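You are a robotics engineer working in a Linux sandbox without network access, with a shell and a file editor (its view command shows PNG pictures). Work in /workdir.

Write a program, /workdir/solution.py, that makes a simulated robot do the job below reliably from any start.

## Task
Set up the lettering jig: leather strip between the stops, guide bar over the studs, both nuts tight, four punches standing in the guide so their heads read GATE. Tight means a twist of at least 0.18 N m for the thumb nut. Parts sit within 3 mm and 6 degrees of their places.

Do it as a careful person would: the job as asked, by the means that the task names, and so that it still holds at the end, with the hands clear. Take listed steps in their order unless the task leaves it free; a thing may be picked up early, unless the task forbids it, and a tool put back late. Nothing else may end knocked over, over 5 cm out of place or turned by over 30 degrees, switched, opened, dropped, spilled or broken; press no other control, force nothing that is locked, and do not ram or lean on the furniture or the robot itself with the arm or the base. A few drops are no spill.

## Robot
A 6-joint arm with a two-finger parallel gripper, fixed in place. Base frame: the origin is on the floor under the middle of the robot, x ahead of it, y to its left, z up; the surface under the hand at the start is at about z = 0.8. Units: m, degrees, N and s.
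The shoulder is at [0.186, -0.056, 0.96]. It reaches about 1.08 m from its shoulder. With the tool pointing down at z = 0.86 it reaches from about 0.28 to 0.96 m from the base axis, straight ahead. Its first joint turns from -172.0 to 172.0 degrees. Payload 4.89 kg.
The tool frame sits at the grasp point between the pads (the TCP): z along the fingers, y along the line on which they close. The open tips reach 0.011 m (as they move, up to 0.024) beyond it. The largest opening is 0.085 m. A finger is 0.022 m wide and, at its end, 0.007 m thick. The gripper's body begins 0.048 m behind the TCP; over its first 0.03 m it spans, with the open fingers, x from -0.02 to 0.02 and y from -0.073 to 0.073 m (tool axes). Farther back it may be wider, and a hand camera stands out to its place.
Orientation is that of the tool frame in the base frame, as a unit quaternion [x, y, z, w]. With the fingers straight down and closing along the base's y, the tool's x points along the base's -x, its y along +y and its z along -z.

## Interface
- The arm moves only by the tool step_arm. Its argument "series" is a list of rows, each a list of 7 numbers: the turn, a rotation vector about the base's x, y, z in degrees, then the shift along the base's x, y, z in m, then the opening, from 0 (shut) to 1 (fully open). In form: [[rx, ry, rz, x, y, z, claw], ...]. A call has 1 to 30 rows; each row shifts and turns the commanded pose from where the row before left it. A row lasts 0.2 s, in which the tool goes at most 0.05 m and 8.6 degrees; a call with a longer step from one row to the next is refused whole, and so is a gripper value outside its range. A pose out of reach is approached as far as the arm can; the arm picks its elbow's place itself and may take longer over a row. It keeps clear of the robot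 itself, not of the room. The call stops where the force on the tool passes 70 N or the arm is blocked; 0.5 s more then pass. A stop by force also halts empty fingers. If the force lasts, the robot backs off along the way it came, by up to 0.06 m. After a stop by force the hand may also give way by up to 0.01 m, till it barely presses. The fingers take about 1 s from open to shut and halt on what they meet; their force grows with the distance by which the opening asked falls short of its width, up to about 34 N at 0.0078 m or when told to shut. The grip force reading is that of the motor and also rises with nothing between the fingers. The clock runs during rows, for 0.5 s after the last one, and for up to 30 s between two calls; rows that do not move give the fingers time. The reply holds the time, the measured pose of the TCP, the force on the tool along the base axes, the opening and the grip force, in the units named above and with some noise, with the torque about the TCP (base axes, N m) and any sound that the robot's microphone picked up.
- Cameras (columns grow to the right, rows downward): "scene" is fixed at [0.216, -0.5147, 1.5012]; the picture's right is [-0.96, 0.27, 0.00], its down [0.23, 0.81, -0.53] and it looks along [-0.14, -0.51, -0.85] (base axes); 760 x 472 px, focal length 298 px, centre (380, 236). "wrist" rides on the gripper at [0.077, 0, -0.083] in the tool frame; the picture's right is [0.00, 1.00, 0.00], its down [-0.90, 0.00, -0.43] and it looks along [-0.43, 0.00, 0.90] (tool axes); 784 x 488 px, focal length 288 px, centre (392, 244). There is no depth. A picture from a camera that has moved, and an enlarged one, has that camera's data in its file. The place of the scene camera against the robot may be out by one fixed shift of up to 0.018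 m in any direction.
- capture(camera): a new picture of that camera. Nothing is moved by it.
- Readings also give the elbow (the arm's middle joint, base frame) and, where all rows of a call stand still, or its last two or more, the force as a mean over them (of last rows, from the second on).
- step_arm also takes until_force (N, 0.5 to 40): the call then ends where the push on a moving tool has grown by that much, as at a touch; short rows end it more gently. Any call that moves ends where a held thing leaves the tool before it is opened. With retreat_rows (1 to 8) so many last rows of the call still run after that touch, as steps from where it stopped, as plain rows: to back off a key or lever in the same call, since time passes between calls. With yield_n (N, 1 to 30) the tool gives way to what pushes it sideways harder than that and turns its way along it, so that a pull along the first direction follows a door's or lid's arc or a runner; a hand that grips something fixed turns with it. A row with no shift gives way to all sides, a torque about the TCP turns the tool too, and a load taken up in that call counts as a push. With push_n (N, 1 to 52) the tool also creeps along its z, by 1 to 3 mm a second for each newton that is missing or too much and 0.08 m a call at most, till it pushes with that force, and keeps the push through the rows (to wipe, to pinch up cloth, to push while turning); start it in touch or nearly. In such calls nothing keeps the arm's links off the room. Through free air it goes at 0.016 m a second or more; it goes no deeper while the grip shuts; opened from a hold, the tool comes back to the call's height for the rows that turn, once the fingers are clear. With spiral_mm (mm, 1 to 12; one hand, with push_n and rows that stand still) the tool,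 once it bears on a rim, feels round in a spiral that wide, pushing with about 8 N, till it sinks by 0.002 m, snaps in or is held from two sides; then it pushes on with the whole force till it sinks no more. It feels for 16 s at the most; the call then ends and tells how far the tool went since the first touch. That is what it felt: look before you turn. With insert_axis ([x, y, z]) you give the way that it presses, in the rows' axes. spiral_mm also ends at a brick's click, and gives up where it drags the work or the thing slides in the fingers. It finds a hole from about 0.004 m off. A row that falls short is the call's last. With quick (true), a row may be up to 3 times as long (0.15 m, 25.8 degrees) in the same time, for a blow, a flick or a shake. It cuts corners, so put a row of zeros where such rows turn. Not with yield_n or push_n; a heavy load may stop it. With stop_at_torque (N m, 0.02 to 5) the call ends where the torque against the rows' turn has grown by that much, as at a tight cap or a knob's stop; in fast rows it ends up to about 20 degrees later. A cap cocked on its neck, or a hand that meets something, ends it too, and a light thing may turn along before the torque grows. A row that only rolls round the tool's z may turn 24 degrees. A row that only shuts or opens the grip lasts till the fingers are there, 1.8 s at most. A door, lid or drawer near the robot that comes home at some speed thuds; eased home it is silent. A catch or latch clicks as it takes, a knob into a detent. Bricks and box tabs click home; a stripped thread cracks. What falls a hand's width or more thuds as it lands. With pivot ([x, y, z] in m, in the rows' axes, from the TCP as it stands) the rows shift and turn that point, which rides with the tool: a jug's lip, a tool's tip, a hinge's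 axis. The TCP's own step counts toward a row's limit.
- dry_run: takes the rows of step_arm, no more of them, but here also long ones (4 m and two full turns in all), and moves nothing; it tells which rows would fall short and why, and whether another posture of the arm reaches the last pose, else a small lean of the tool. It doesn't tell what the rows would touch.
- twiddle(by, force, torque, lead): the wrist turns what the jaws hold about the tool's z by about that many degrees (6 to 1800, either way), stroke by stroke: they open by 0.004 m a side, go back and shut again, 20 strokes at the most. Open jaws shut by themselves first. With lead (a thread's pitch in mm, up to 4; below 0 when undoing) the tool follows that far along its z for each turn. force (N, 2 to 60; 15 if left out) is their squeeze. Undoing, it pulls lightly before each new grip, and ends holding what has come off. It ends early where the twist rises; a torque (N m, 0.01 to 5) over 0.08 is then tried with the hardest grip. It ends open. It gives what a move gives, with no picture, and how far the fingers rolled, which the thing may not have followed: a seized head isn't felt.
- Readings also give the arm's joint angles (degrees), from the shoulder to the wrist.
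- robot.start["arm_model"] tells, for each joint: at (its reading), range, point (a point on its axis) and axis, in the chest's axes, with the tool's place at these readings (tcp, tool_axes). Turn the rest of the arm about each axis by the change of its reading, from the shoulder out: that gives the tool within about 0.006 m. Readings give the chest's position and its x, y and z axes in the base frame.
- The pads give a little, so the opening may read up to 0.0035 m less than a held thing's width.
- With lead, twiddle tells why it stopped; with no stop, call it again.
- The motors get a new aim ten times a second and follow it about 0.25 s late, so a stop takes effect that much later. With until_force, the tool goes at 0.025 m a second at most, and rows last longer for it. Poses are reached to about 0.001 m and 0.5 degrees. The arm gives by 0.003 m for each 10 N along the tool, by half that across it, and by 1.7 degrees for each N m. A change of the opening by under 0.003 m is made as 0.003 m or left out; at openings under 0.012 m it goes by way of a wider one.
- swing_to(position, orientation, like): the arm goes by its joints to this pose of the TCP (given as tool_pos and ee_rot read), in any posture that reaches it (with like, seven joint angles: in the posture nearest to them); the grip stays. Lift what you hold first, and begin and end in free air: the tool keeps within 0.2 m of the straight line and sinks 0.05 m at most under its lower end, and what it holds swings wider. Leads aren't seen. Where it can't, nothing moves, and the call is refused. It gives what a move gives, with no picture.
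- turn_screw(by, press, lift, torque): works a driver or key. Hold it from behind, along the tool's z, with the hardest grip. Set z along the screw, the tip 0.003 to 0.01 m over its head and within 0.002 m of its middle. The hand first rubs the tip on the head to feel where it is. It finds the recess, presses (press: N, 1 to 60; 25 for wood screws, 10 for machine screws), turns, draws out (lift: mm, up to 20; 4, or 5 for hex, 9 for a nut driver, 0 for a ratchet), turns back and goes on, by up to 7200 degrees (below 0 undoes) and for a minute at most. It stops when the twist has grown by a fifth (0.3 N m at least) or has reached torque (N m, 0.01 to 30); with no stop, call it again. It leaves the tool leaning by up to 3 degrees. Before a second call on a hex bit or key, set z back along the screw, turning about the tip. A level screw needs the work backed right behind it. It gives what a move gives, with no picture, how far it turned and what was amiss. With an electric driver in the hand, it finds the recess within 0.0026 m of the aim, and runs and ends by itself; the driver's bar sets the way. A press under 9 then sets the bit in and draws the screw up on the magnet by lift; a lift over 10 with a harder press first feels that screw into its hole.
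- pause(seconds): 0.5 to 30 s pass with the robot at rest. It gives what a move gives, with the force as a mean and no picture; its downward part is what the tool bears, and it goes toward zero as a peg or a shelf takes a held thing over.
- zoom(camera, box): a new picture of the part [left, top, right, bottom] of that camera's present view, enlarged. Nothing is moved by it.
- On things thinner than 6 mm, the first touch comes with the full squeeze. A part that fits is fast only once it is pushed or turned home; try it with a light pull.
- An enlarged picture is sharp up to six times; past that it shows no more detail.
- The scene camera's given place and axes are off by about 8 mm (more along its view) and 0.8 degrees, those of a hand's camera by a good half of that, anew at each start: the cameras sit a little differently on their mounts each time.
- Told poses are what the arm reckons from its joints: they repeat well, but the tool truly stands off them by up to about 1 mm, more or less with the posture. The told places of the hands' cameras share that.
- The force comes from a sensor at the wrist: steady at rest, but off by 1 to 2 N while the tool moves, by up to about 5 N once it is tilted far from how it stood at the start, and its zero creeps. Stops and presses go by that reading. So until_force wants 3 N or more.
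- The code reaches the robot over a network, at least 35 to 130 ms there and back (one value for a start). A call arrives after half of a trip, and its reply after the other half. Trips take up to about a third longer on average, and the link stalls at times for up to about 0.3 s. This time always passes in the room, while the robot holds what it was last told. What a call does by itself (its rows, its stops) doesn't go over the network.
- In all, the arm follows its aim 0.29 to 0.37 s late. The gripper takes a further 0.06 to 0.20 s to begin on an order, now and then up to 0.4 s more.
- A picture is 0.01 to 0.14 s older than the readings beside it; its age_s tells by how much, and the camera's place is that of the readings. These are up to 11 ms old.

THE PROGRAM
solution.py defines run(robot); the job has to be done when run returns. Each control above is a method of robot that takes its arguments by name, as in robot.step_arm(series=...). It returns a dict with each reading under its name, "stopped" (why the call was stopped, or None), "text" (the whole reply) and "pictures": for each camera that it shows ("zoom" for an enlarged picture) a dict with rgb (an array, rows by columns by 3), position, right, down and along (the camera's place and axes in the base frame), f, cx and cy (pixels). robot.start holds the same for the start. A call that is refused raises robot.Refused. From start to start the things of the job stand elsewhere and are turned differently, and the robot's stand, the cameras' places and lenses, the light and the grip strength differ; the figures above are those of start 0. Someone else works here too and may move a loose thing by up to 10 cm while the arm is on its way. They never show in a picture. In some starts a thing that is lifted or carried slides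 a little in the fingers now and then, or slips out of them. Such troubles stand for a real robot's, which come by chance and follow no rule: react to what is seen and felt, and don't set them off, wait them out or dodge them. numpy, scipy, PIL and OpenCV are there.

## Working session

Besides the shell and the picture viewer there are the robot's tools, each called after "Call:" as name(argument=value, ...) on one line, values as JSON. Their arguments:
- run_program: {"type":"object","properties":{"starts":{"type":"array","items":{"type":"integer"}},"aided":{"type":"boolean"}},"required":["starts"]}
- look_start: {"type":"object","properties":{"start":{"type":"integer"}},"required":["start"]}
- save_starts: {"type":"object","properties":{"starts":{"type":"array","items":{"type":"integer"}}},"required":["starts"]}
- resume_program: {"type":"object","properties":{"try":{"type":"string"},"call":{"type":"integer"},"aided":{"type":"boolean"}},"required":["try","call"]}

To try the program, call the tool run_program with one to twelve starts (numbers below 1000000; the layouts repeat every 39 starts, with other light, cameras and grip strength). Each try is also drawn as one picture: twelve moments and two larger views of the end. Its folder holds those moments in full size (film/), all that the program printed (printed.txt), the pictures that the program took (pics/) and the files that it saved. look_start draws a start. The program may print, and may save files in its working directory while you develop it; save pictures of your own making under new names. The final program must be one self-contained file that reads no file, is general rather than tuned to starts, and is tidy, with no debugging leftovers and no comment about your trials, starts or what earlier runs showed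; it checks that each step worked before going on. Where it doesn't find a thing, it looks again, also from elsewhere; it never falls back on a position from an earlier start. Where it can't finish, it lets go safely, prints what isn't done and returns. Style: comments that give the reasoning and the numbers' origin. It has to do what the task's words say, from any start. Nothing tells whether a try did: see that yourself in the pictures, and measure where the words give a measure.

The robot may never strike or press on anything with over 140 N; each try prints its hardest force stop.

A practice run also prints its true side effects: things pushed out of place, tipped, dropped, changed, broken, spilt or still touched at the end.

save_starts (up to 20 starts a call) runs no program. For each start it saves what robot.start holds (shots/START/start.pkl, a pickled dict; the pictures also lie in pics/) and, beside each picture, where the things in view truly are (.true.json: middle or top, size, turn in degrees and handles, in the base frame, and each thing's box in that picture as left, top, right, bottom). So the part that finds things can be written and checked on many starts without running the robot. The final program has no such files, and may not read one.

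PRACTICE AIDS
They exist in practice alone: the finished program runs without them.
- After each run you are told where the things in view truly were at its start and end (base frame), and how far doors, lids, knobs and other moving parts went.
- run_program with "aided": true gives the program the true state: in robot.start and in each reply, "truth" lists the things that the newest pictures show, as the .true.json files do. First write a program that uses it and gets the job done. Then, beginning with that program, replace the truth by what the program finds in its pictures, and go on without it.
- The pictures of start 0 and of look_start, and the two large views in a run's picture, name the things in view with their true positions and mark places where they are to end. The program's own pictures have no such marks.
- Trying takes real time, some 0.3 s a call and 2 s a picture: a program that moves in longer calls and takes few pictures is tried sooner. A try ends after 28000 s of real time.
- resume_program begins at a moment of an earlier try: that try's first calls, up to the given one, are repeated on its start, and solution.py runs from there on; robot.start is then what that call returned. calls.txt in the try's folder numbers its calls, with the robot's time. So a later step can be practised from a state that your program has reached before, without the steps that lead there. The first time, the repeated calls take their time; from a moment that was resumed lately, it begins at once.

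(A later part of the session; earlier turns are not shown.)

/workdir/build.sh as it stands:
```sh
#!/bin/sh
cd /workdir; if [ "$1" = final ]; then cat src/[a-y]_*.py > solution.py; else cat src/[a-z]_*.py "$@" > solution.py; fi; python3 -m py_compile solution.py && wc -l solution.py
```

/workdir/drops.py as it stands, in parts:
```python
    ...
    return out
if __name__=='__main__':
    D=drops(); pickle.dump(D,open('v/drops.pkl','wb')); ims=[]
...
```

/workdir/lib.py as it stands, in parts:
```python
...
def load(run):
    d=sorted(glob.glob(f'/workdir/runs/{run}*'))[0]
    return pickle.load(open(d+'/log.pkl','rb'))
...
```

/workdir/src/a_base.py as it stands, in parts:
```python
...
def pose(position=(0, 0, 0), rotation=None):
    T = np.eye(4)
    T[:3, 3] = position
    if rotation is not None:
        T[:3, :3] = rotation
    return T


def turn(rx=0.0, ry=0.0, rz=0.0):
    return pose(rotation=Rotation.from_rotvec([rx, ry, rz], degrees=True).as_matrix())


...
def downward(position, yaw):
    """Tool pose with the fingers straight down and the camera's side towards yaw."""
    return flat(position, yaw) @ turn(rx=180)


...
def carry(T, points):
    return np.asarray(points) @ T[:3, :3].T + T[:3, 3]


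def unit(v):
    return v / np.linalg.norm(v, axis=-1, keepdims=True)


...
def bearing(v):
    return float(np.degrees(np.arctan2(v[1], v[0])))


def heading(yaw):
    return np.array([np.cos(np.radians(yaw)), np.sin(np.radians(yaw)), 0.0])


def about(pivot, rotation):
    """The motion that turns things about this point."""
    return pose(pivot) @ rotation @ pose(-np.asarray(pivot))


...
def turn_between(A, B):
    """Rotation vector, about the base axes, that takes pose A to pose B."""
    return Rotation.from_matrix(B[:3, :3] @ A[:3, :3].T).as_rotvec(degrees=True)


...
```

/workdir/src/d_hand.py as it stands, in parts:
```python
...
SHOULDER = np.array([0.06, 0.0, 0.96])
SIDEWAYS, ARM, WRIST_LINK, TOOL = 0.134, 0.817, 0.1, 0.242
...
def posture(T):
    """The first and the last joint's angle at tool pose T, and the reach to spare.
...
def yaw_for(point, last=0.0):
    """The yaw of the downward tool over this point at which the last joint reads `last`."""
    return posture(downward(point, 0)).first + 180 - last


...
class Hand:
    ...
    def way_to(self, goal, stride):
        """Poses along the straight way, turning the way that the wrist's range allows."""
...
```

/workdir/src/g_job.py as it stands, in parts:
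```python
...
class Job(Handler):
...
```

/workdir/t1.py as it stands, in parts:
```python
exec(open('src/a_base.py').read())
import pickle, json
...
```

Call:
resume_program(try="019_start43", call=226)

```text
start 43: the program ran to its end; ended at 484 s after 4 calls; force stops 0; side effects: none; picture: runs/022_start43/film.png
truly, at the start (base frame, m): lettering jig middle [0.369, -0.552, 0.826], turned -8.0 degrees; leather strip middle [0.185, -0.463, 0.802], turned 106.0 degrees; guide bar middle [0.395, -0.46, 0.809], turned 160.0 degrees; letter punch middle [0.546, -0.48, 0.835], turned 156.0 degrees; letter punch middle [0.565, -0.436, 0.835], turned 156.0 degrees; letter punch middle [0.59, -0.5, 0.835], turned 156.0 degrees; letter punch middle [0.609, -0.456, 0.835], turned 156.0 degrees; thumb nut middle [0.227, -0.597, 0.808], turned 23.0 degrees; thumb nut middle [0.147, -0.543, 0.808], turned 69.0 degrees; badge blank middle [-0.015, -0.628, 0.803], turned 170.0 degrees; badge blank middle [0.054, -0.639, 0.803], turned 170.0 degrees; booklet middle [-0.137, -0.628, 0.802], turned 170.0 degrees; badge blank middle [0.123, -0.651, 0.803], turned 170.0 degrees; booklet middle [-0.26, -0.607, 0.802], turned 170.0 degrees; leather key fob middle [0.185, -0.763, 0.802], turned 170.0 degrees; wooden rest middle [0.237, -0.427, 0.805], turned -100.0 degrees
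truly, at the end (base frame, m): lettering jig middle [0.369, -0.552, 0.826], turned -8.0 degrees; leather strip middle [0.369, -0.552, 0.817], turned 173.0 degrees; guide bar middle [0.369, -0.552, 0.828], turned 172.0 degrees; letter punch middle [0.546, -0.48, 0.835], turned 156.0 degrees; letter punch middle [0.565, -0.436, 0.835], turned 156.0 degrees; letter punch middle [0.59, -0.5, 0.835], turned 156.0 degrees; letter punch middle [0.609, -0.456, 0.835], turned 156.0 degrees; thumb nut middle [0.03, -0.479, 0.813], turned 71.0 degrees; thumb nut middle [0.295, -0.542, 0.846], turned -178.0 degrees; badge blank middle [-0.015, -0.628, 0.803], turned 170.0 degrees; badge blank middle [0.054, -0.639, 0.803], turned 170.0 degrees; badge blank middle [0.123, -0.651, 0.803], turned 170.0 degrees; wooden rest middle [0.237, -0.427, 0.805], turned -100.0 degrees; booklet middle [-0.137, -0.628, 0.802], turned 170.0 degrees; booklet middle [-0.26, -0.607, 0.802], turned 170.0 degrees; leather key fob middle [0.185, -0.763, 0.802], turned 170.0 degrees
clock: 480.9
tool_pos: [0.0217, -0.4793, 0.9101]
ee_rot: [0.088, 0.996, 0.001, -0.002]
force: [0.2, 0.6, 0.3]
mean force: [0.3, 0.58, 0.07]
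moment: [-0.07, 0.03, 0.01]
grip_width: 0.085
grasp_force: 0.1
joint angles: [-110.6, 6.1, 0.0, 119.9, 125.9, 90.2, -100.6]
elbow: [0.051, -0.0451, 1.3829]
chest position: [-0.0, -0.0002, 0.9601]
chest axes: [[1.0, 0.0, 0.0], [0.0, 1.0, 0.0], [0.0, 0.0, 1.0]]
28
{'stopped': None, 'text': "would fall short: row 8, 9, 10, 11, 12, 13, 14, 15, 16, 17, 18, 19, 20, 21, 22 (row 8: the arm would meet the robot's body; short by 0.0 m and 3.0 degrees; another posture of the arm reaches the last pose)", 'would fall short': "row 8, 9, 10, 11, 12, 13, 14, 15, 16, 17, 18, 19, 20, 21, 22 (row 8: the arm would meet the robot's body; short by 0.0 m and 3.0 degrees; another posture of the arm reaches the last pose)"}
[[-111.18, -94.32, 0.41], [-111.74, -88.13, 0.41], [-112.3, -81.91, 0.41], [-112.81, -75.64, 0.42], [-113.26, -69.28, 0.42], [-113.63, -62.8, 0.43], [-113.87, -56.18, 0.44], [-113.98, -49.4, 0.45], [-113.91, -42.45, 0.46], [-113.66, -35.33, 0.46], [-113.18, -28.05, 0.47], [-112.48, -20.61, 0.48], [-111.54, -13.04, 0.49], [-110.36, -5.35, 0.49], [-108.95, 2.43, 0.49], [-107.35, 10.28, 0.5], [-105.59, 18.2, 0.49], [-103.74, 26.19, 0.49], [-101.85, 34.26, 0.49], [-100.0, 42.43, 0.48], [-98.24, 50.72, 0.47], [-96.64, 59.13, 0.46], [-95.24, 67.69, 0.45], [-94.07, 76.35, 0.43], [-93.15, 85.08, 0.42], [-92.5, 93.8, 0.4], [-92.11, 102.39, 0.38], [-91.97, 110.76, 0.36]]
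clock: 483.6
tool_pos: [0.0275, -0.4802, 0.9051]
ee_rot: [0.506, 0.859, -0.038, 0.072]
force: [0.2, -0.1, 0.3]
moment: [0.03, 0.03, 0.0]
grip_width: 0.085
grasp_force: 0.1
joint angles: [-114.1, 3.7, 0.0, 125.8, 134.8, 82.3, -52.8]
elbow: [0.055, -0.0279, 1.3841]
out of reach, approached as far as the arm can: row 8 (row 8: the arm would meet the robot's body; short by 0.0 m and 3.0 degrees)
joints allow a turn about the tool's z of: [220.0, -120.0]
chest position: [-0.0, -0.0002, 0.9601]
chest axes: [[1.0, 0.0, 0.0], [0.0, 1.0, 0.0], [0.0, 0.0, 1.0]] dict_keys(['stopped', 'text', 'clock', 'tool_pos', 'ee_rot', 'force', 'moment', 'grip_width', 'grasp_force', 'joint angles', 'elbow', 'out of reach, approached as far as the arm can', "joints allow a turn about the tool's z of", 'chest position', 'chest axes', 'pictures']) None [27.5 -480.2 905.1 y119.0 t170.7]
```

```bash
cd /workdir && cat > x_r.py <<'EOF'

def _run(robot):
    s=robot.pause(seconds=0.5); s['pictures']=robot.capture(camera='wrist')['pictures']; robot.start=s
    job=Job(robot); h=job.hand
    out=[]
    for z in (0.83,1.0,1.15):
      for r in (0.30,0.35,0.40,0.45,0.5,0.55,0.6,0.7):
        p=SHOULDER*[1,1,0]+heading(-90)*r+[0,0,z]
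        for ld,lean in ((0,0),(0,15),(0,35),(0,-15),(0,-35),(90,35),(90,55),(90,-35),(90,-55)):
          if z>0.9 and lean: continue
          res=''
          for last in (-150,-90,0,90,150):
            ax=heading(posture(downward(p,0)).first+90+ld)
            T=about(p,turn(*(-lean*ax)))@downward(p,yaw_for(p,last))
            way=h.way_to(T,0.035); k=len(way); way=[way[k//3],way[2*k//3],way[-1]]
            rows=[[*map(float,[*turn_between(a, b), *(b - a)[:3, 3]]),1.0] for a, b in zip([h.aim] + way, way)]
            t=robot.dry_run(series=rows).get('would fall short') or ''
            m=re.match(r'row ([\d, ]+)',t)
            res+=('.' if not m or '3' not in m[1] else 'B' if 'body' in t else 'X')
            out.append((z,r,ld,lean,last,t,T))
          print(z,r,ld,lean,res,'spare %.3f'%posture(T).spare,'rw %.3f'%np.hypot(*(carry(T,[0,0,-TOOL])-SHOULDER)[:2]),file=_F,flush=True)
    _pk.dump(out,open('grid.pkl','wb'))
EOF
./build.sh x_r.py
```

```text
1989 solution.py
```

Call:
resume_program(try="019_start43", call=226)

```text
start 43: the program ran to its end; ended at 543 s after 442 calls; force stops 0; side effects: none; picture: runs/023_start43/film.png
truly, at the start (base frame, m): lettering jig middle [0.369, -0.552, 0.826], turned -8.0 degrees; leather strip middle [0.185, -0.463, 0.802], turned 106.0 degrees; guide bar middle [0.395, -0.46, 0.809], turned 160.0 degrees; letter punch middle [0.546, -0.48, 0.835], turned 156.0 degrees; letter punch middle [0.565, -0.436, 0.835], turned 156.0 degrees; letter punch middle [0.59, -0.5, 0.835], turned 156.0 degrees; letter punch middle [0.609, -0.456, 0.835], turned 156.0 degrees; thumb nut middle [0.227, -0.597, 0.808], turned 23.0 degrees; thumb nut middle [0.147, -0.543, 0.808], turned 69.0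 degrees; badge blank middle [-0.015, -0.628, 0.803], turned 170.0 degrees; badge blank middle [0.054, -0.639, 0.803], turned 170.0 degrees; booklet middle [-0.137, -0.628, 0.802], turned 170.0 degrees; badge blank middle [0.123, -0.651, 0.803], turned 170.0 degrees; booklet middle [-0.26, -0.607, 0.802], turned 170.0 degrees; leather key fob middle [0.185, -0.763, 0.802], turned 170.0 degrees; wooden rest middle [0.237, -0.427, 0.805], turned -100.0 degrees
truly, at the end (base frame, m): lettering jig middle [0.369, -0.552, 0.826], turned -8.0 degrees; leather strip middle [0.369, -0.552, 0.817], turned 173.0 degrees; guide bar middle [0.369, -0.552, 0.828], turned 172.0 degrees; letter punch middle [0.546, -0.48, 0.835], turned 156.0 degrees; letter punch middle [0.565, -0.436, 0.835], turned 156.0 degrees; letter punch middle [0.59, -0.5, 0.835], turned 156.0 degrees; letter punch middle [0.609, -0.456, 0.835], turned 156.0 degrees; thumb nut middle [0.03, -0.479, 0.813], turned 71.0 degrees; thumb nut middle [0.295, -0.542, 0.846], turned -178.0 degrees; badge blank middle [-0.015, -0.628, 0.803], turned 170.0 degrees; badge blank middle [0.054, -0.639, 0.803], turned 170.0 degrees; badge blank middle [0.123, -0.651, 0.803], turned 170.0 degrees; booklet middle [-0.137, -0.628, 0.802], turned 170.0 degrees; wooden rest middle [0.237, -0.427, 0.805], turned -100.0 degrees; booklet middle [-0.26, -0.607, 0.802], turned 170.0 degrees; leather key fob middle [0.185, -0.763, 0.802], turned 170.0 degrees
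```

```bash
cd /workdir && cat runs/023*/dev.txt | column -c 200; python3 -c "
import pickle,re,collections,glob
o=pickle.load(open(glob.glob('runs/023*/grid.pkl')[0],'rb'))
print(collections.Counter(re.sub(r'[\d.]+','#',x[5])[:110] for x in o))"
```

```text
Counter({'': 220, "row #, #, # (row #: the arm would meet the robot's body; short by # m and # degrees; no clear posture reaches ": 75, "row #, # (row #: the arm would meet the robot's body; short by # m and # degrees; no clear posture reaches the": 52, "row #, #, # (row #: the arm would meet the robot's body; short by # m and # degrees; another posture of the ar": 39, "row # (row #: the arm would meet the robot's body; short by # m and # degrees; no clear posture reaches the la": 28, "row #, # (row #: the arm would meet the robot's body; short by # m and # degrees; another posture of the arm r": 24, "row # (row #: the arm would meet the robot's body; short by # m and # degrees; another posture of the arm reac": 2})bash: column: command not found
```

```bash
cd /workdir && cat runs/023*/dev.txt | paste - - ; python3 -c "
import pickle,re,collections,glob
o=pickle.load(open(glob.glob('runs/023*/grid.pkl')[0],'rb'))
for x in o:
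  if x[1]>=0.5 and x[5]: print(x[:5],x[5][:14],x[5][58:120])" | head -50
```

```text
0.83 0.3 0 0 BBBBB spare 0.615 rw 0.300	0.83 0.3 0 15 BBBBB spare 0.683 rw 0.246
0.83 0.3 0 35 BBBBB spare 0.768 rw 0.186	0.83 0.3 0 -15 BBBBB spare 0.549 rw 0.357
0.83 0.3 0 -35 BBBBB spare 0.468 rw 0.429	0.83 0.3 90 35 BBBBB spare 0.645 rw 0.268
0.83 0.3 90 55 BBBBB spare 0.630 rw 0.276	0.83 0.3 90 -35 ..BBB spare 0.537 rw 0.383
0.83 0.3 90 -55 ..BB. spare 0.483 rw 0.427	0.83 0.35 0 0 BBBBB spare 0.567 rw 0.350
0.83 0.35 0 15 BBBBB spare 0.635 rw 0.293	0.83 0.35 0 35 BBBBB spare 0.714 rw 0.228
0.83 0.35 0 -15 BBBBB spare 0.500 rw 0.409	0.83 0.35 0 -35 B...B spare 0.417 rw 0.481
0.83 0.35 90 35 BBBBB spare 0.596 rw 0.323	0.83 0.35 90 55 BBBBB spare 0.582 rw 0.330
0.83 0.35 90 -35 ...BB spare 0.499 rw 0.423	0.83 0.35 90 -55 ...B. spare 0.450 rw 0.464
0.83 0.4 0 0 BBBBB spare 0.518 rw 0.400	0.83 0.4 0 15 BBBBB spare 0.586 rw 0.342
0.83 0.4 0 35 .BBBB spare 0.660 rw 0.273	0.83 0.4 0 -15 ..... spare 0.450 rw 0.459
0.83 0.4 0 -35 BBBBB spare 0.365 rw 0.533	0.83 0.4 90 35 BBBBB spare 0.545 rw 0.377
0.83 0.4 90 55 BBBBB spare 0.532 rw 0.382	0.83 0.4 90 -35 ...BB spare 0.457 rw 0.465
0.83 0.4 90 -55 ...B. spare 0.413 rw 0.502	0.83 0.45 0 0 ..... spare 0.469 rw 0.450
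0.83 0.45 0 15 ..BBB spare 0.536 rw 0.391	0.83 0.45 0 35 BBBBB spare 0.608 rw 0.320
0.83 0.45 0 -15 ..... spare 0.401 rw 0.510	0.83 0.45 0 -35 B.... spare 0.315 rw 0.584
0.83 0.45 90 35 BBBBB spare 0.494 rw 0.430	0.83 0.45 90 55 BBBBB spare 0.482 rw 0.434
0.83 0.45 90 -35 ...BB spare 0.414 rw 0.509	0.83 0.45 90 -55 ...B. spare 0.374 rw 0.543
0.83 0.5 0 0 ..... spare 0.419 rw 0.500	0.83 0.5 0 15 ..... spare 0.485 rw 0.440
0.83 0.5 0 35 ..BBB spare 0.556 rw 0.368	0.83 0.5 0 -15 ..... spare 0.351 rw 0.561
0.83 0.5 0 -35 B.... spare 0.264 rw 0.635	0.83 0.5 90 35 BBBBB spare 0.442 rw 0.482
0.83 0.5 90 55 BBBBB spare 0.432 rw 0.486	0.83 0.5 90 -35 ...BB spare 0.370 rw 0.554
0.83 0.5 90 -55 ...B. spare 0.333 rw 0.585	0.83 0.55 0 0 ..... spare 0.369 rw 0.550
0.83 0.55 0 15 ..... spare 0.435 rw 0.489	0.83 0.55 0 35 ...BB spare 0.504 rw 0.417
0.83 0.55 0 -15 ..... spare 0.301 rw 0.611	0.83 0.55 0 -35 B.... spare 0.213 rw 0.685
0.83 0.55 90 35 BBBBB spare 0.390 rw 0.533	0.83 0.55 90 55 BBBBB spare 0.382 rw 0.537
0.83 0.55 90 -35 ..... spare 0.324 rw 0.599	0.83 0.55 90 -55 ...B. spare 0.291 rw 0.628
0.83 0.6 0 0 ..... spare 0.319 rw 0.600	0.83 0.6 0 15 ....B spare 0.384 rw 0.539
0.83 0.6 0 35 ..BBB spare 0.453 rw 0.466	0.83 0.6 0 -15 ..... spare 0.251 rw 0.661
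0.83 0.6 0 -35 B.... spare 0.163 rw 0.736	0.83 0.6 90 35 BBBBB spare 0.339 rw 0.585
0.83 0.6 90 55 BBBBB spare 0.332 rw 0.588	0.83 0.6 90 -35 ..... spare 0.278 rw 0.645
0.83 0.6 90 -55 ....B spare 0.247 rw 0.673	0.83 0.7 0 0 ..... spare 0.219 rw 0.700
0.83 0.7 0 15 ..... spare 0.283 rw 0.639	0.83 0.7 0 35 ..BBB spare 0.351 rw 0.564
0.83 0.7 0 -15 ..... spare 0.151 rw 0.762	0.83 0.7 0 -35 B.... spare 0.063 rw 0.837
0.83 0.7 90 35 BBB.. spare 0.236 rw 0.687	0.83 0.7 90 55 BBB.. spare 0.231 rw 0.690
0.83 0.7 90 -35 ....B spare 0.184 rw 0.739	0.83 0.7 90 -55 ....B spare 0.157 rw 0.763
1.0 0.3 0 0 BBBBB spare 0.489 rw 0.300	1.0 0.35 0 0 BBBBB spare 0.457 rw 0.350
1.0 0.4 0 0 BBBBB spare 0.422 rw 0.400	1.0 0.45 0 0 ..... spare 0.383 rw 0.450
1.0 0.5 0 0 ..... spare 0.342 rw 0.500	1.0 0.55 0 0 ..... spare 0.300 rw 0.550
1.0 0.6 0 0 ..... spare 0.256 rw 0.600	1.0 0.7 0 0 ..... spare 0.166 rw 0.700
1.15 0.3 0 0 BBBBB spare 0.353 rw 0.300	1.15 0.35 0 0 BBBBB spare 0.331 rw 0.350
1.15 0.4 0 0 BBBBB spare 0.304 rw 0.400	1.15 0.45 0 0 ..... spare 0.274 rw 0.450
1.15 0.5 0 0 ..... spare 0.241 rw 0.500	1.15 0.55 0 0 ..... spare 0.205 rw 0.550
1.15 0.6 0 0 ..... spare 0.168 rw 0.600	1.15 0.7 0 0 ..... spare 0.088 rw 0.700
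(0.83, 0.5, 0, 35, 0) row 1, 2, 3 (r hort by 0.004 m and 4.0 degrees; another posture of the arm re
(0.83, 0.5, 0, 35, 90) row 2, 3 (row  t by 0.029 m and 60.0 degrees; another posture of the arm reac
(0.83, 0.5, 0, 35, 150) row 2, 3 (row  t by 0.019 m and 52.0 degrees; another posture of the arm reac
(0.83, 0.5, 0, -35, -150) row 2, 3 (row  t by 0.026 m and 18.0 degrees; another posture of the arm reac
(0.83, 0.5, 90, 35, -150) row 1, 2, 3 (r hort by 0.005 m and 4.0 degrees; no clear posture reaches the 
(0.83, 0.5, 90, 35, -90) row 1, 2, 3 (r hort by 0.008 m and 3.0 degrees; no clear posture reaches the 
(0.83, 0.5, 90, 35, 0) row 2, 3 (row  t by 0.021 m and 23.0 degrees; no clear posture reaches the la
(0.83, 0.5, 90, 35, 90) row 2, 3 (row  t by 0.014 m and 29.0 degrees; no clear posture reaches the la
(0.83, 0.5, 90, 35, 150) row 2, 3 (row  t by 0.003 m and 8.0 degrees; no clear posture reaches the las
(0.83, 0.5, 90, 55, -150) row 3 (row 3:  y 0.022 m and 73.0 degrees; another posture of the arm reaches
(0.83, 0.5, 90, 55, -90) row 1, 2, 3 (r hort by 0.019 m and 11.0 degrees; no clear posture reaches the
(0.83, 0.5, 90, 55, 0) row 1, 2, 3 (r hort by 0.004 m and 5.0 degrees; no clear posture reaches the 
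(0.83, 0.5, 90, 55, 90) row 2, 3 (row  t by 0.014 m and 29.0 degrees; no clear posture reaches the la
(0.83, 0.5, 90, 55, 150) row 3 (row 3:  y 0.027 m and 75.0 degrees; no clear posture reaches the last 
(0.83, 0.5, 90, -35, 90) row 1, 2, 3 (r hort by 0.002 m and 4.0 degrees; another posture of the arm re
(0.83, 0.5, 90, -35, 150) row 1, 2, 3 (r hort by 0.005 m and 14.0 degrees; another posture of the arm r
(0.83, 0.5, 90, -55, 90) row 1, 2, 3 (r hort by 0.016 m and 34.0 degrees; another posture of the arm r
(0.83, 0.55, 0, 35, 90) row 2, 3 (row  t by 0.031 m and 52.0 degrees; another posture of the arm reac
(0.83, 0.55, 0, 35, 150) row 2, 3 (row  t by 0.034 m and 74.0 degrees; another posture of the arm reac
(0.83, 0.55, 0, -35, -150) row 2, 3 (row  t by 0.04 m and 23.0 degrees; another posture of the arm reach
(0.83, 0.55, 90, 35, -150) row 2, 3 (row  t by 0.036 m and 21.0 degrees; no clear posture reaches the la
(0.83, 0.55, 90, 35, -90) row 1, 2, 3 (r hort by 0.003 m and 1.0 degrees; no clear posture reaches the 
(0.83, 0.55, 90, 35, 0) row 2, 3 (row  t by 0.041 m and 36.0 degrees; no clear posture reaches the la
(0.83, 0.55, 90, 35, 90) row 2, 3 (row  t by 0.012 m and 20.0 degrees; no clear posture reaches the la
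(0.83, 0.55, 90, 35, 150) row 3 (row 3:  y 0.029 m and 64.0 degrees; no clear posture reaches the last 
(0.83, 0.55, 90, 55, -150) row 3 (row 3:  y 0.022 m and 59.0 degrees; no clear posture reaches the last 
(0.83, 0.55, 90, 55, -90) row 1, 2, 3 (r hort by 0.021 m and 10.0 degrees; no clear posture reaches the
(0.83, 0.55, 90, 55, 0) row 1, 2, 3 (r hort by 0.01 m and 9.0 degrees; no clear posture reaches the l
(0.83, 0.55, 90, 55, 90) row 2, 3 (row  t by 0.005 m and 8.0 degrees; no clear posture reaches the las
(0.83, 0.55, 90, 55, 150) row 3 (row 3:  y 0.028 m and 62.0 degrees; no clear posture reaches the last 
(0.83, 0.55, 90, -55, 90) row 1, 2, 3 (r hort by 0.012 m and 20.0 degrees; another posture of the arm r
(0.83, 0.6, 0, 15, 150) row 2, 3 (row  t by 0.023 m and 36.0 degrees; another posture of the arm reac
(0.83, 0.6, 0, 35, 0) row 2, 3 (row  t by 0.004 m and 2.0 degrees; another posture of the arm reach
(0.83, 0.6, 0, 35, 90) row 2, 3 (row  t by 0.054 m and 66.0 degrees; another posture of the arm reac
(0.83, 0.6, 0, 35, 150) row 2, 3 (row  t by 0.049 m and 79.0 degrees; another posture of the arm reac
(0.83, 0.6, 0, -35, -150) row 1, 2, 3 (r hort by 0.006 m and 3.0 degrees; another posture of the arm re
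(0.83, 0.6, 90, 35, -150) row 2, 3 (row  t by 0.035 m and 15.0 degrees; no clear posture reaches the la
(0.83, 0.6, 90, 35, -90) row 2, 3 (row  t by 0.06 m and 14.0 degrees; no clear posture reaches the las
(0.83, 0.6, 90, 35, 0) row 1, 2, 3 (r hort by 0.011 m and 7.0 degrees; no clear posture reaches the 
(0.83, 0.6, 90, 35, 90) row 3 (row 3:  y 0.039 m and 48.0 degrees; no clear posture reaches the last 
(0.83, 0.6, 90, 35, 150) row 3 (row 3:  y 0.028 m and 45.0 degrees; no clear posture reaches the last 
(0.83, 0.6, 90, 55, -150) row 3 (row 3:  y 0.022 m and 43.0 degrees; no clear posture reaches the last 
(0.83, 0.6, 90, 55, -90) row 1, 2, 3 (r hort by 0.025 m and 9.0 degrees; no clear posture reaches the 
(0.83, 0.6, 90, 55, 0) row 1, 2, 3 (r hort by 0.017 m and 12.0 degrees; no clear posture reaches the
(0.83, 0.6, 90, 55, 90) row 3 (row 3:  y 0.041 m and 52.0 degrees; no clear posture reaches the last 
(0.83, 0.6, 90, 55, 150) row 3 (row 3:  y 0.029 m and 47.0 degrees; no clear posture reaches the last 
(0.83, 0.6, 90, -55, 150) row 1, 2, 3 (r hort by 0.023 m and 38.0 degrees; no clear posture reaches the
(0.83, 0.7, 0, 35, 0) row 2, 3 (row  t by 0.077 m and 32.0 degrees; another posture of the arm reac
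(0.83, 0.7, 0, 35, 90) row 1, 2, 3 (r hort by 0.023 m and 17.0 degrees; another posture of the arm r
(0.83, 0.7, 0, 35, 150) row 2, 3 (row  t by 0.071 m and 72.0 degrees; another posture of the arm reac
```

View /workdir/runs/023_start43/film.png

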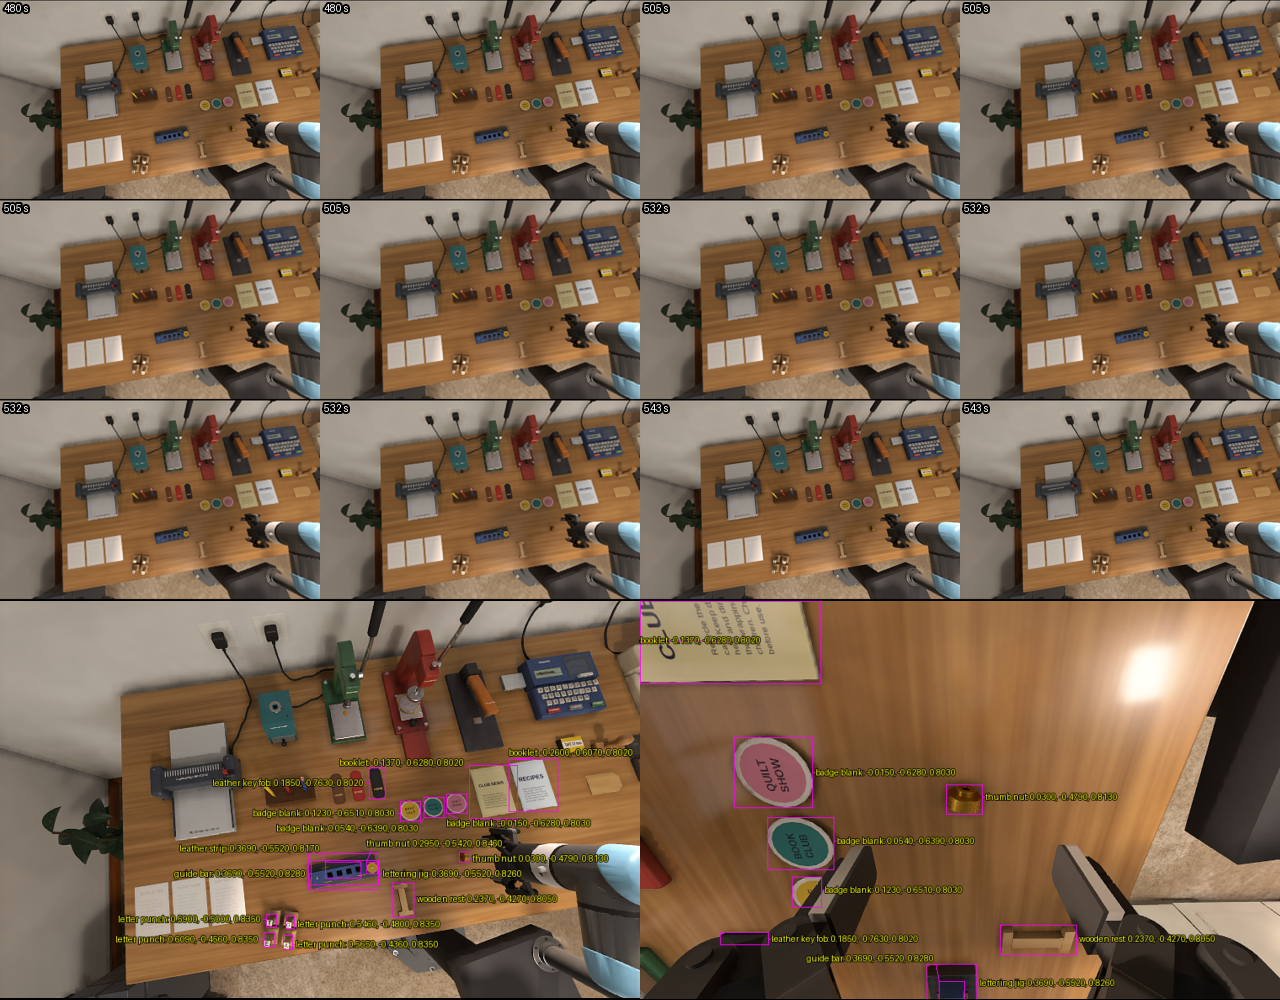

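```bash
cd /workdir && cat > t40.py <<'EOF'
import pickle,glob,numpy as np
from solution import *
import matplotlib; matplotlib.use('Agg'); import matplotlib.pyplot as plt
EOF
python3 -c "import matplotlib" ; cat > t40.py <<'EOF'
import pickle,glob,numpy as np,cv2,sys
exec(''.join(open('src/'+f).read() for f in ('a_base.py','d_hand.py')))
def joints(T):
    wrist = carry(T, [0, 0, -TOOL]) - SHOULDER
    first = bearing(wrist) - np.degrees(np.arcsin(min(SIDEWAYS / np.hypot(*wrist[:2]), 1)))
    side = heading(first + 90); link = unit(np.cross(T[:3, 2], side))
    w=wrist - SIDEWAYS * side - WRIST_LINK * link
    x,z=w@heading(first),w[2]; d=np.hypot(x,z); a,b=.425,.392
    j4=np.degrees(np.arccos(np.clip((d*d-a*a-b*b)/(2*a*b),-1,1)))
    j2=90-np.degrees(np.arctan2(z,x))-np.degrees(np.arccos(np.clip((a*a+d*d-b*b)/(2*a*d),-1,1)))
    j5=j2+j4-90+np.degrees(np.arctan2(link[2],link@heading(first)))+90
    return first,j2,j4,j5,np.degrees(np.arccos(T[:3,2]@side)),posture(T).last
if __name__=='__main__':
    print(joints(pose([0.0275, -0.4802, 0.9051],Rotation.from_quat([0.506, 0.859, -0.038, 0.072]).as_matrix())))
    o=pickle.load(open(glob.glob('runs/%s*/grid.pkl'%sys.argv[1])[0],'rb'))
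    im=np.full((700,1400,3),255,np.uint8)
    for x in o:
        j=joints(x[6]); c=(0,160,0) if not x[5] else (0,0,255) if 'no clear' in x[5] else (255,160,0)
        r=np.random.randint(-3,4,2)
        cv2.circle(im,(int((j[0]+150)*7)+r[0],int((70-j[1])*6)+r[1]),3,c,-1)
        cv2.circle(im,(700+int((j[3]-40)*3.5)+r[0],int((170-j[4])*4)+r[1]),3,c,-1)
    for a in range(-150,-50,10): cv2.putText(im,str(a),(int((a+150)*7)-12,690),0,.4,(0,0,0))
    for a in range(-40,70,10): cv2.putText(im,str(a),(0,int((70-a)*6)),0,.4,(0,0,0))
    for a in range(40,240,20): cv2.putText(im,str(a),(700+int((a-40)*3.5)-12,690),0,.4,(0,0,0))
    for a in range(10,170,20): cv2.putText(im,str(a),(700,int((170-a)*4)),0,.4,(0,0,0))
    cv2.imwrite('v/a.png',im)
EOF
python3 t40.py 023; python3 -c "
import pickle,glob
for f in sorted(glob.glob('shots/*/start.pkl'),key=lambda s:int(s.split('/')[1])):
    s=pickle.load(open(f,'rb')); import json
    t=[x for g in glob.glob(f[:-9]+'**/*.true.json',recursive=True) for x in (lambda j: j if isinstance(j,list) else j.get('things',j))(json.load(open(g)))]
    j=[x for x in t if isinstance(x,dict) and 'jig' in x.get('name','')]
    print(f.split('/')[1],s['joint angles'][:2],j[0].get('middle') if j else None,end=' | ')
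"
```

```text
(np.float64(-114.10671989102333), np.float64(3.7136741125431882), np.float64(125.80106772938592), np.float64(134.79727005409313), np.float64(82.29008844044594), np.float64(-52.74949093479742))
0 [-114.1, 42.5] None | 1 [-92.8, 4.9] None | 2 [-27.6, -3.9] None | 3 [-36.1, -0.8] None | 4 [-96.7, -4.4] None | 5 [-103.2, 1.5] None | 6 [-33.8, -7.4] None | 7 [-29.9, -1.0] None | 8 [-106.2, -7.5] None | 9 [-93.2, 9.0] None | 10 [15.2, -17.7] None | 11 [92.4, 14.2] None | 12 [-60.0, 4.6] None | 13 [-62.8, -3.1] None | 14 [-47.9, -12.4] None | 15 [-29.4, 10.6] None | 16 [97.7, -4.8] None | 17 [105.2, 1.6] None | 18 [-94.0, -9.4] None | 19 [-47.3, 11.0] None | 20 [-100.8, 5.9] None | 21 [-74.8, 12.9] None | 22 [-33.8, -7.0] None | 23 [-59.1, 11.5] None | 24 [-113.4, 9.5] None | 25 [-66.4, -13.9] None | 26 [-65.7, -4.5] None | 27 [-52.7, -8.4] None | 28 [-51.3, 2.5] None | 29 [-109.4, 7.5] None | 30 [-85.3, 10.3] None | 31 [-18.7, -4.8] None | 32 [-66.7, -16.0] None | 33 [-24.4, 4.4] None | 34 [52.0, -6.4] None | 35 [-88.1, 4.7] None | 36 [-34.2, 11.2] None | 37 [-38.7, -11.5] None | 38 [-24.2, -5.0] None | Traceback (most recent call last):
  File "<string>", line 1, in <module>
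    import matplotlib
ModuleNotFoundError: No module named 'matplotlib'
```

View /workdir/v/a.png

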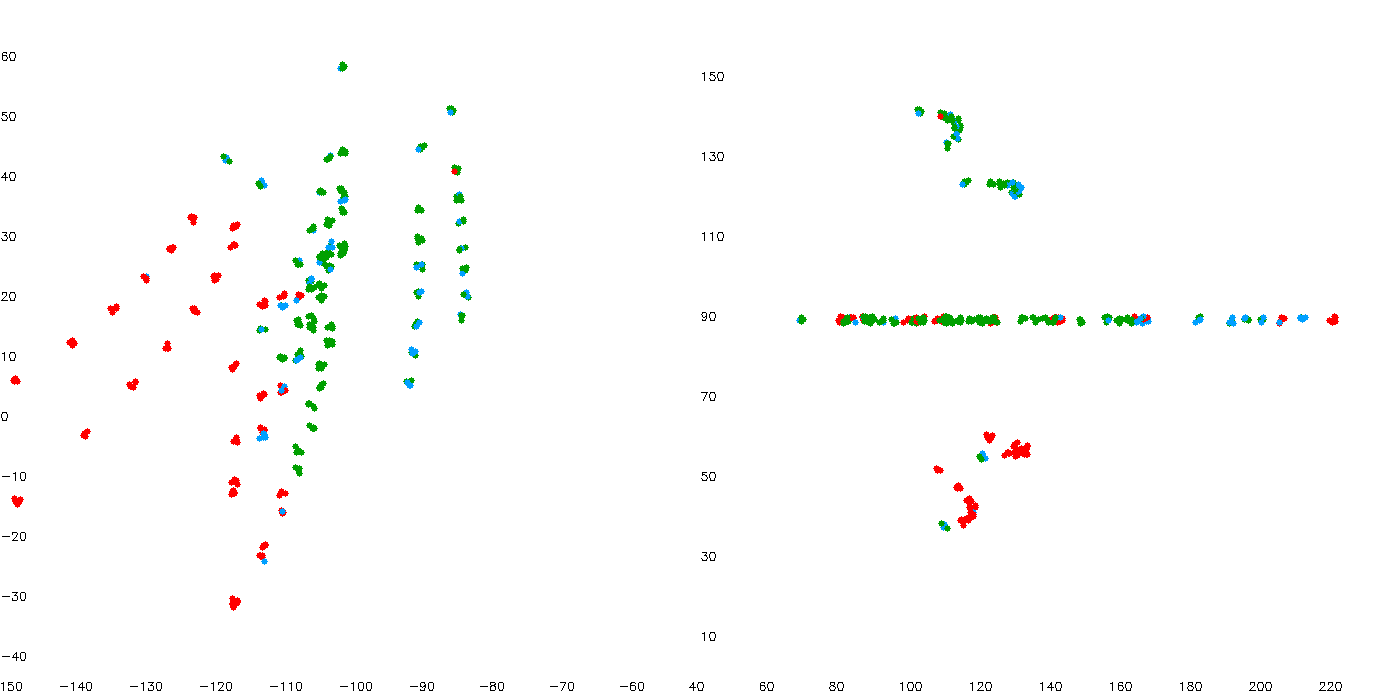

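```bash
cd /workdir && cat > x_r.py <<'EOF'

def _run(robot):
    job=Job(robot); h=job.hand
    print('scene',np.round(robot.start['pictures']['scene']['position'],2),robot.start['joint angles'][:2],file=_F)
    b0=10*round(bearing(h.pose[:3,3]-SHOULDER)/10)
    for z,r in ((0.83,.33),(0.83,.4),(0.83,.5),(0.83,.65),(1.15,.4),(1.15,.5),(1.15,.65)):
        res={}
        for bs in (range(b0,-161,-10),range(b0,171,10)):
            bs=list(bs)[:30]
            ps_=[SHOULDER*[1,1,0]+heading(b)*r+[0,0,z] for b in bs]
            way=[downward(p,yaw_for(p,0)) for p in ps_]
            rows=[[*map(float,[*turn_between(a, b), *(b - a)[:3, 3]]),1.0] for a, b in zip([h.aim] + way, way)]
            t=robot.dry_run(series=rows).get('would fall short') or ''
            m=re.match(r'row ([\d, ]+)',t); bad=[int(x) for x in m[1].replace(',',' ').split()] if m else []
            for k,b in enumerate(bs): res[b]='B' if k+1 in bad else '.'
        print(z,'%.2f'%r,''.join(res.get(b,'?')+('|' if b%90==0 else '') for b in range(-160,171,10)),file=_F,flush=True)
EOF
./build.sh x_r.py
```

```text
1983 solution.py
```

Call:
run_program(starts=[0,4,10,50,12], aided=true)

```text
start 0: the program ran to its end; ended at 1 s after 14 calls; force stops 0; side effects: none; picture: runs/024_start0/film.png
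truly, at the start (base frame, m): lettering jig middle [0.377, -0.684, 0.826], turned -2.0 degrees; leather strip middle [0.154, -0.602, 0.812], turned -76.0 degrees; guide bar middle [0.401, -0.559, 0.809], turned -161.0 degrees; letter punch middle [0.515, -0.699, 0.835], turned 171.0 degrees; letter punch middle [0.522, -0.651, 0.835], turned 171.0 degrees; letter punch middle [0.562, -0.706, 0.835], turned 171.0 degrees; letter punch middle [0.57, -0.659, 0.835], turned 171.0 degrees; thumb nut middle [0.294, -0.773, 0.808], turned -58.0 degrees; thumb nut middle [0.178, -0.754, 0.808], turned -29.0 degrees; booklet middle [-0.148, -0.718, 0.802], turned 168.0 degrees; badge blank middle [-0.026, -0.723, 0.803], turned 168.0 degrees; booklet middle [-0.27, -0.694, 0.802], turned 168.0 degrees; badge blank middle [0.042, -0.737, 0.803], turned 168.0 degrees; badge press lever middle [-0.057, -1.085, 1.073], turned to -0.0 degrees (shut 0.0, open 75.0); booklet stapler arm middle [-0.215, -0.997, 0.85], turned to -0.0 degrees (shut 0.0, open 13.0); badge press ram middle [-0.013, -1.057, 0.907], slid to -0.0 (shut 0.0, open 0.041)
truly, at the end (base frame, m): lettering jig middle [0.377, -0.684, 0.826], turned -2.0 degrees; leather strip middle [0.154, -0.602, 0.812], turned -76.0 degrees; guide bar middle [0.401, -0.559, 0.809], turned -161.0 degrees; letter punch middle [0.515, -0.699, 0.835], turned 171.0 degrees; letter punch middle [0.522, -0.651, 0.835], turned 171.0 degrees; letter punch middle [0.562, -0.706, 0.835], turned 171.0 degrees; letter punch middle [0.57, -0.659, 0.835], turned 171.0 degrees; thumb nut middle [0.294, -0.773, 0.808], turned -58.0 degrees; thumb nut middle [0.178, -0.754, 0.808], turned -29.0 degrees; booklet middle [-0.148, -0.718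, 0.802], turned 168.0 degrees; badge blank middle [-0.026, -0.723, 0.803], turned 168.0 degrees; booklet middle [-0.27, -0.694, 0.802], turned 168.0 degrees; badge blank middle [0.042, -0.737, 0.803], turned 168.0 degrees; badge press lever middle [-0.057, -1.085, 1.073], turned to -0.0 degrees (shut 0.0, open 75.0); booklet stapler arm middle [-0.215, -0.997, 0.85], turned to -0.0 degrees (shut 0.0, open 13.0); badge press ram middle [-0.013, -1.057, 0.907], slid to -0.0 (shut 0.0, open 0.041)
truly, parts that move: badge press lever turns from 0 (shut) to 75 (open) degrees: -0 at the start, -0 to -0 on the way, -0 at the end; booklet stapler arm turns from 0 (shut) to 13 (open) degrees: -0 at the start, -0 to -0 on the way, -0 at the end; badge press ram slides from 0 (shut) to 41 (open) mm: -0 at the start, -0 to -0 on the way, -0 at the end

start 4: the program ran to its end; ended at 1 s after 14 calls; force stops 0; side effects: none; picture: runs/024_start4/film.png
truly, at the start (base frame, m): lettering jig middle [0.369, -0.552, 0.826], turned -8.0 degrees; leather strip middle [0.185, -0.463, 0.802], turned 106.0 degrees; guide bar middle [0.395, -0.46, 0.809], turned 160.0 degrees; letter punch middle [0.546, -0.48, 0.835], turned 156.0 degrees; letter punch middle [0.565, -0.436, 0.835], turned 156.0 degrees; letter punch middle [0.59, -0.5, 0.835], turned 156.0 degrees; letter punch middle [0.609, -0.456, 0.835], turned 156.0 degrees; thumb nut middle [0.227, -0.597, 0.808], turned 23.0 degrees; thumb nut middle [0.147, -0.543, 0.808], turned 69.0 degrees; wooden rest middle [0.237, -0.427, 0.805], turned -100.0 degrees; badge blank middle [0.123, -0.651, 0.803], turned 170.0 degrees; badge blank middle [0.054, -0.639, 0.803], turned 170.0 degrees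; badge blank middle [-0.015, -0.628, 0.803], turned 170.0 degrees
truly, at the end (base frame, m): lettering jig middle [0.369, -0.552, 0.826], turned -8.0 degrees; leather strip middle [0.185, -0.463, 0.802], turned 106.0 degrees; guide bar middle [0.395, -0.46, 0.809], turned 160.0 degrees; letter punch middle [0.546, -0.48, 0.835], turned 156.0 degrees; letter punch middle [0.565, -0.436, 0.835], turned 156.0 degrees; letter punch middle [0.59, -0.5, 0.835], turned 156.0 degrees; letter punch middle [0.609, -0.456, 0.835], turned 156.0 degrees; thumb nut middle [0.227, -0.597, 0.808], turned 23.0 degrees; thumb nut middle [0.147, -0.543, 0.808], turned 69.0 degrees; wooden rest middle [0.237, -0.427, 0.805], turned -100.0 degrees; badge blank middle [0.123, -0.651, 0.803], turned 170.0 degrees; badge blank middle [0.054, -0.639, 0.803], turned 170.0 degrees; badge blank middle [-0.015, -0.628, 0.803], turned 170.0 degrees

start 10: the program ran to its end; ended at 1 s after 14 calls; force stops 0; side effects: none; picture: runs/024_start10/film.png
truly, at the start (base frame, m): lettering jig middle [0.485, 0.488, 0.826], turned -96.0 degrees; leather strip middle [0.367, 0.358, 0.81], turned 170.0 degrees; guide bar middle [0.385, 0.527, 0.809], turned -98.0 degrees; letter punch middle [0.501, 0.643, 0.835], turned -104.0 degrees; letter punch middle [0.455, 0.654, 0.835], turned -104.0 degrees; letter punch middle [0.513, 0.689, 0.835], turned -104.0 degrees; letter punch middle [0.466, 0.701, 0.835], turned -104.0 degrees; thumb nut middle [0.503, 0.342, 0.808], turned 77.0 degrees; thumb nut middle [0.578, 0.397, 0.808], turned 7.0 degrees; wooden rest middle [0.365, 0.334, 0.805], turned -6.0 degrees; badge blank middle [0.596, 0.236, 0.803], turned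 -96.0 degrees; badge blank middle [0.59, 0.166, 0.803], turned -96.0 degrees; badge blank middle [0.583, 0.097, 0.803], turned -96.0 degrees; booklet middle [0.591, -0.025, 0.802], turned -96.0 degrees
truly, at the end (base frame, m): lettering jig middle [0.485, 0.488, 0.826], turned -96.0 degrees; leather strip middle [0.367, 0.358, 0.81], turned 170.0 degrees; guide bar middle [0.385, 0.527, 0.809], turned -98.0 degrees; letter punch middle [0.501, 0.643, 0.835], turned -104.0 degrees; letter punch middle [0.455, 0.654, 0.835], turned -104.0 degrees; letter punch middle [0.513, 0.689, 0.835], turned -104.0 degrees; letter punch middle [0.466, 0.701, 0.835], turned -104.0 degrees; thumb nut middle [0.503, 0.342, 0.808], turned 77.0 degrees; thumb nut middle [0.578, 0.397, 0.808], turned 7.0 degrees; wooden rest middle [0.365, 0.334, 0.805], turned -6.0 degrees; badge blank middle [0.596, 0.236, 0.803], turned -96.0 degrees; badge blank middle [0.59, 0.166, 0.803], turned -96.0 degrees; badge blank middle [0.583, 0.097, 0.803], turned -96.0 degrees; booklet middle [0.591, -0.025, 0.802], turned -96.0 degrees

start 50: the program ran to its end; ended at 1 s after 14 calls; force stops 0; side effects: none; picture: runs/024_start50/film.png
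truly, at the start (base frame, m): lettering jig middle [0.293, 0.692, 0.826], turned -77.0 degrees; leather strip middle [0.22, 0.471, 0.812], turned -6.0 degrees; guide bar middle [0.166, 0.709, 0.809], turned -104.0 degrees; letter punch middle [0.328, 0.843, 0.835], turned -80.0 degrees; letter punch middle [0.28, 0.835, 0.835], turned -80.0 degrees; letter punch middle [0.319, 0.89, 0.835], turned -80.0 degrees; letter punch middle [0.272, 0.882, 0.835], turned -80.0 degrees; thumb nut middle [0.237, 0.568, 0.808], turned 177.0 degrees; thumb nut middle [0.431, 0.615, 0.808], turned 99.0 degrees; badge blank middle [0.507, 0.35, 0.803], turned -77.0 degrees; badge blank middle [0.492, 0.419, 0.803], turned -77.0 degrees; badge blank middle [0.477, 0.487, 0.803], turned -77.0 degrees; booklet middle [0.553, 0.237, 0.802], turned -77.0 degrees; leather key fob middle [0.557, 0.587, 0.802], turned -77.0 degrees; wooden rest middle [0.22, 0.471, 0.805], turned -6.0 degrees; booklet middle [0.58, 0.115, 0.802], turned -77.0 degrees
truly, at the end (base frame, m): lettering jig middle [0.293, 0.692, 0.826], turned -77.0 degrees; leather strip middle [0.22, 0.471, 0.812], turned -6.0 degrees; guide bar middle [0.166, 0.709, 0.809], turned -104.0 degrees; letter punch middle [0.328, 0.843, 0.835], turned -80.0 degrees; letter punch middle [0.28, 0.835, 0.835], turned -80.0 degrees; letter punch middle [0.319, 0.89, 0.835], turned -80.0 degrees; letter punch middle [0.272, 0.882, 0.835], turned -80.0 degrees; thumb nut middle [0.237, 0.568, 0.808], turned 177.0 degrees; thumb nut middle [0.431, 0.615, 0.808], turned 99.0 degrees; badge blank middle [0.507, 0.35, 0.803], turned -77.0 degrees; badge blank middle [0.492, 0.419, 0.803], turned -77.0 degrees; badge blank middle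 [0.477, 0.487, 0.803], turned -77.0 degrees; booklet middle [0.553, 0.237, 0.802], turned -77.0 degrees; leather key fob middle [0.557, 0.587, 0.802], turned -77.0 degrees; wooden rest middle [0.22, 0.471, 0.805], turned -6.0 degrees; booklet middle [0.58, 0.115, 0.802], turned -77.0 degrees

start 12: the program ran to its end; ended at 1 s after 14 calls; force stops 0; side effects: none; picture: runs/024_start12/film.png
truly, at the start (base frame, m): lettering jig middle [0.57, -0.359, 0.826], turned -67.0 degrees; leather strip middle [0.337, -0.341, 0.812], turned -112.0 degrees; guide bar middle [0.475, -0.218, 0.809], turned -156.0 degrees; letter punch middle [0.677, -0.281, 0.835], turned -163.0 degrees; letter punch middle [0.663, -0.235, 0.835], turned -163.0 degrees; letter punch middle [0.723, -0.267, 0.835], turned -163.0 degrees; letter punch middle [0.709, -0.221, 0.835], turned -163.0 degrees; thumb nut middle [0.46, -0.313, 0.808], turned 19.0 degrees; thumb nut middle [0.324, -0.448, 0.808], turned 34.0 degrees; wooden rest middle [0.337, -0.341, 0.805], turned -112.0 degrees; badge blank middle [0.337, -0.54, 0.803], turned -168.0 degrees; pencil middle [0.646, -0.576, 0.895], turned 12.0 degrees; leather key fob middle [0.494, -0.608, 0.802], turned -168.0 degrees; pencil middle [0.69, -0.567, 0.895], turned 12.0 degrees; leather key fob middle [0.436, -0.621, 0.802], turned -168.0 degrees; badge blank middle [0.268, -0.554, 0.803], turned -168.0 degrees
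truly, at the end (base frame, m): lettering jig middle [0.57, -0.359, 0.826], turned -67.0 degrees; leather strip middle [0.337, -0.341, 0.812], turned -112.0 degrees; guide bar middle [0.475, -0.218, 0.809], turned -156.0 degrees; letter punch middle [0.677, -0.281, 0.835], turned -163.0 degrees; letter punch middle [0.663, -0.235, 0.835], turned -163.0 degrees; letter punch middle [0.723, -0.267, 0.835], turned -163.0 degrees; letter punch middle [0.709, -0.221, 0.835], turned -163.0 degrees; thumb nut middle [0.46, -0.313, 0.808], turned 19.0 degrees; thumb nut middle [0.324, -0.448, 0.808], turned 34.0 degrees; wooden rest middle [0.337, -0.341, 0.805], turned -112.0 degrees; badge blank middle [0.337, -0.54, 0.803], turned -168.0 degrees; pencil middle [0.646, -0.576, 0.895], turned 12.0 degrees; leather key fob middle [0.494, -0.608, 0.802], turned -168.0 degrees; pencil middle [0.69, -0.567, 0.895], turned 12.0 degrees; leather key fob middle [0.436, -0.621, 0.802], turned -168.0 degrees; badge blank middle [0.268, -0.554, 0.803], turned -168.0 degrees
```

```bash
cd /workdir && tail -n 20 runs/024*/dev.txt
```

```text
==> runs/024_start0/dev.txt <==
scene [ 0.22 -0.51  1.5 ] [-114.1, 42.5]
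0.83 0.33 BBBBBBBB|BBBBBBBBB|BBBBBBBBB|BBBBBBBB
0.83 0.40 BBBBBBBB|BBBBBBBBB|BBBBBBBBB|BBBBBBBB
0.83 0.50 BBBBBBBB|BBBBBBBBB|BBBBBBBBB|BBBBBBBB
0.83 0.65 BBBBBBB.|.........|.........|....BBBB
1.15 0.40 BBBBBBBB|BBBBBBBBB|BBBBBBBBB|BBBBBBBB
1.15 0.50 BBBBBBBB|BBBBBBBBB|BBBBBBBBB|BBBBBBBB
1.15 0.65 BBBBBBBB|.........|.........|....BBBB

==> runs/024_start10/dev.txt <==
scene [0.23 0.49 1.34] [15.2, -17.7]
0.83 0.33 BBBBBBBB|.........|.........|...BBBBB
0.83 0.40 BBBBBBBB|.........|.........|.....BBB
0.83 0.50 BBBBBBB.|.........|.........|.....BBB
0.83 0.65 BBBBBB..|.........|.........|....BBBB
1.15 0.40 BBBBBBBB|.........|.........|BBBBBBBB
1.15 0.50 BBBBBBB.|.........|.........|...BBBBB
1.15 0.65 BBBBBBB.|.........|.........|....BBBB

==> runs/024_start12/dev.txt <==
scene [0.41 0.48 1.35] [-60.0, 4.6]
0.83 0.33 BBBBBBBB|.........|.........|...BBBBB
0.83 0.40 BBBBBBBB|.........|.........|.....BBB
0.83 0.50 BBBBBBB.|.........|.........|.....BBB
0.83 0.65 BBBBBB..|.........|.........|....BBBB
1.15 0.40 BBBBBBBB|.........|.......BB|BBBBBBBB
1.15 0.50 BBBBBBB.|.........|.........|...BBBBB
1.15 0.65 BBBBBBB.|.........|.........|....BBBB

==> runs/024_start4/dev.txt <==
scene [ 0.06 -0.64  1.34] [-96.7, -4.4]
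0.83 0.33 BBBBBBBB|.........|.........|...BBBBB
0.83 0.40 BBBBBBBB|.........|.........|.....BBB
0.83 0.50 BBBBBBB.|.........|.........|.....BBB
0.83 0.65 BBBBBB..|.........|.........|....BBBB
1.15 0.40 BBBBBBBB|.........|.........|BBBBBBBB
1.15 0.50 BBBBBBB.|.........|.........|...BBBBB
1.15 0.65 BBBBBBB.|.........|.........|....BBBB

==> runs/024_start50/dev.txt <==
scene [0.07 0.65 1.34] [28.4, 4.7]
0.83 0.33 BBBBBBBB|.........|.........|...BBBBB
0.83 0.40 BBBBBBBB|.........|.........|.....BBB
0.83 0.50 BBBBBBB.|.........|.........|.....BBB
0.83 0.65 BBBBBB..|.........|.........|....BBBB
1.15 0.40 BBBBBBBB|.........|.......BB|BBBBBBBB
1.15 0.50 BBBBBBB.|.........|.........|...BBBBB
1.15 0.65 BBBBBBB.|.........|.........|....BBBB
```

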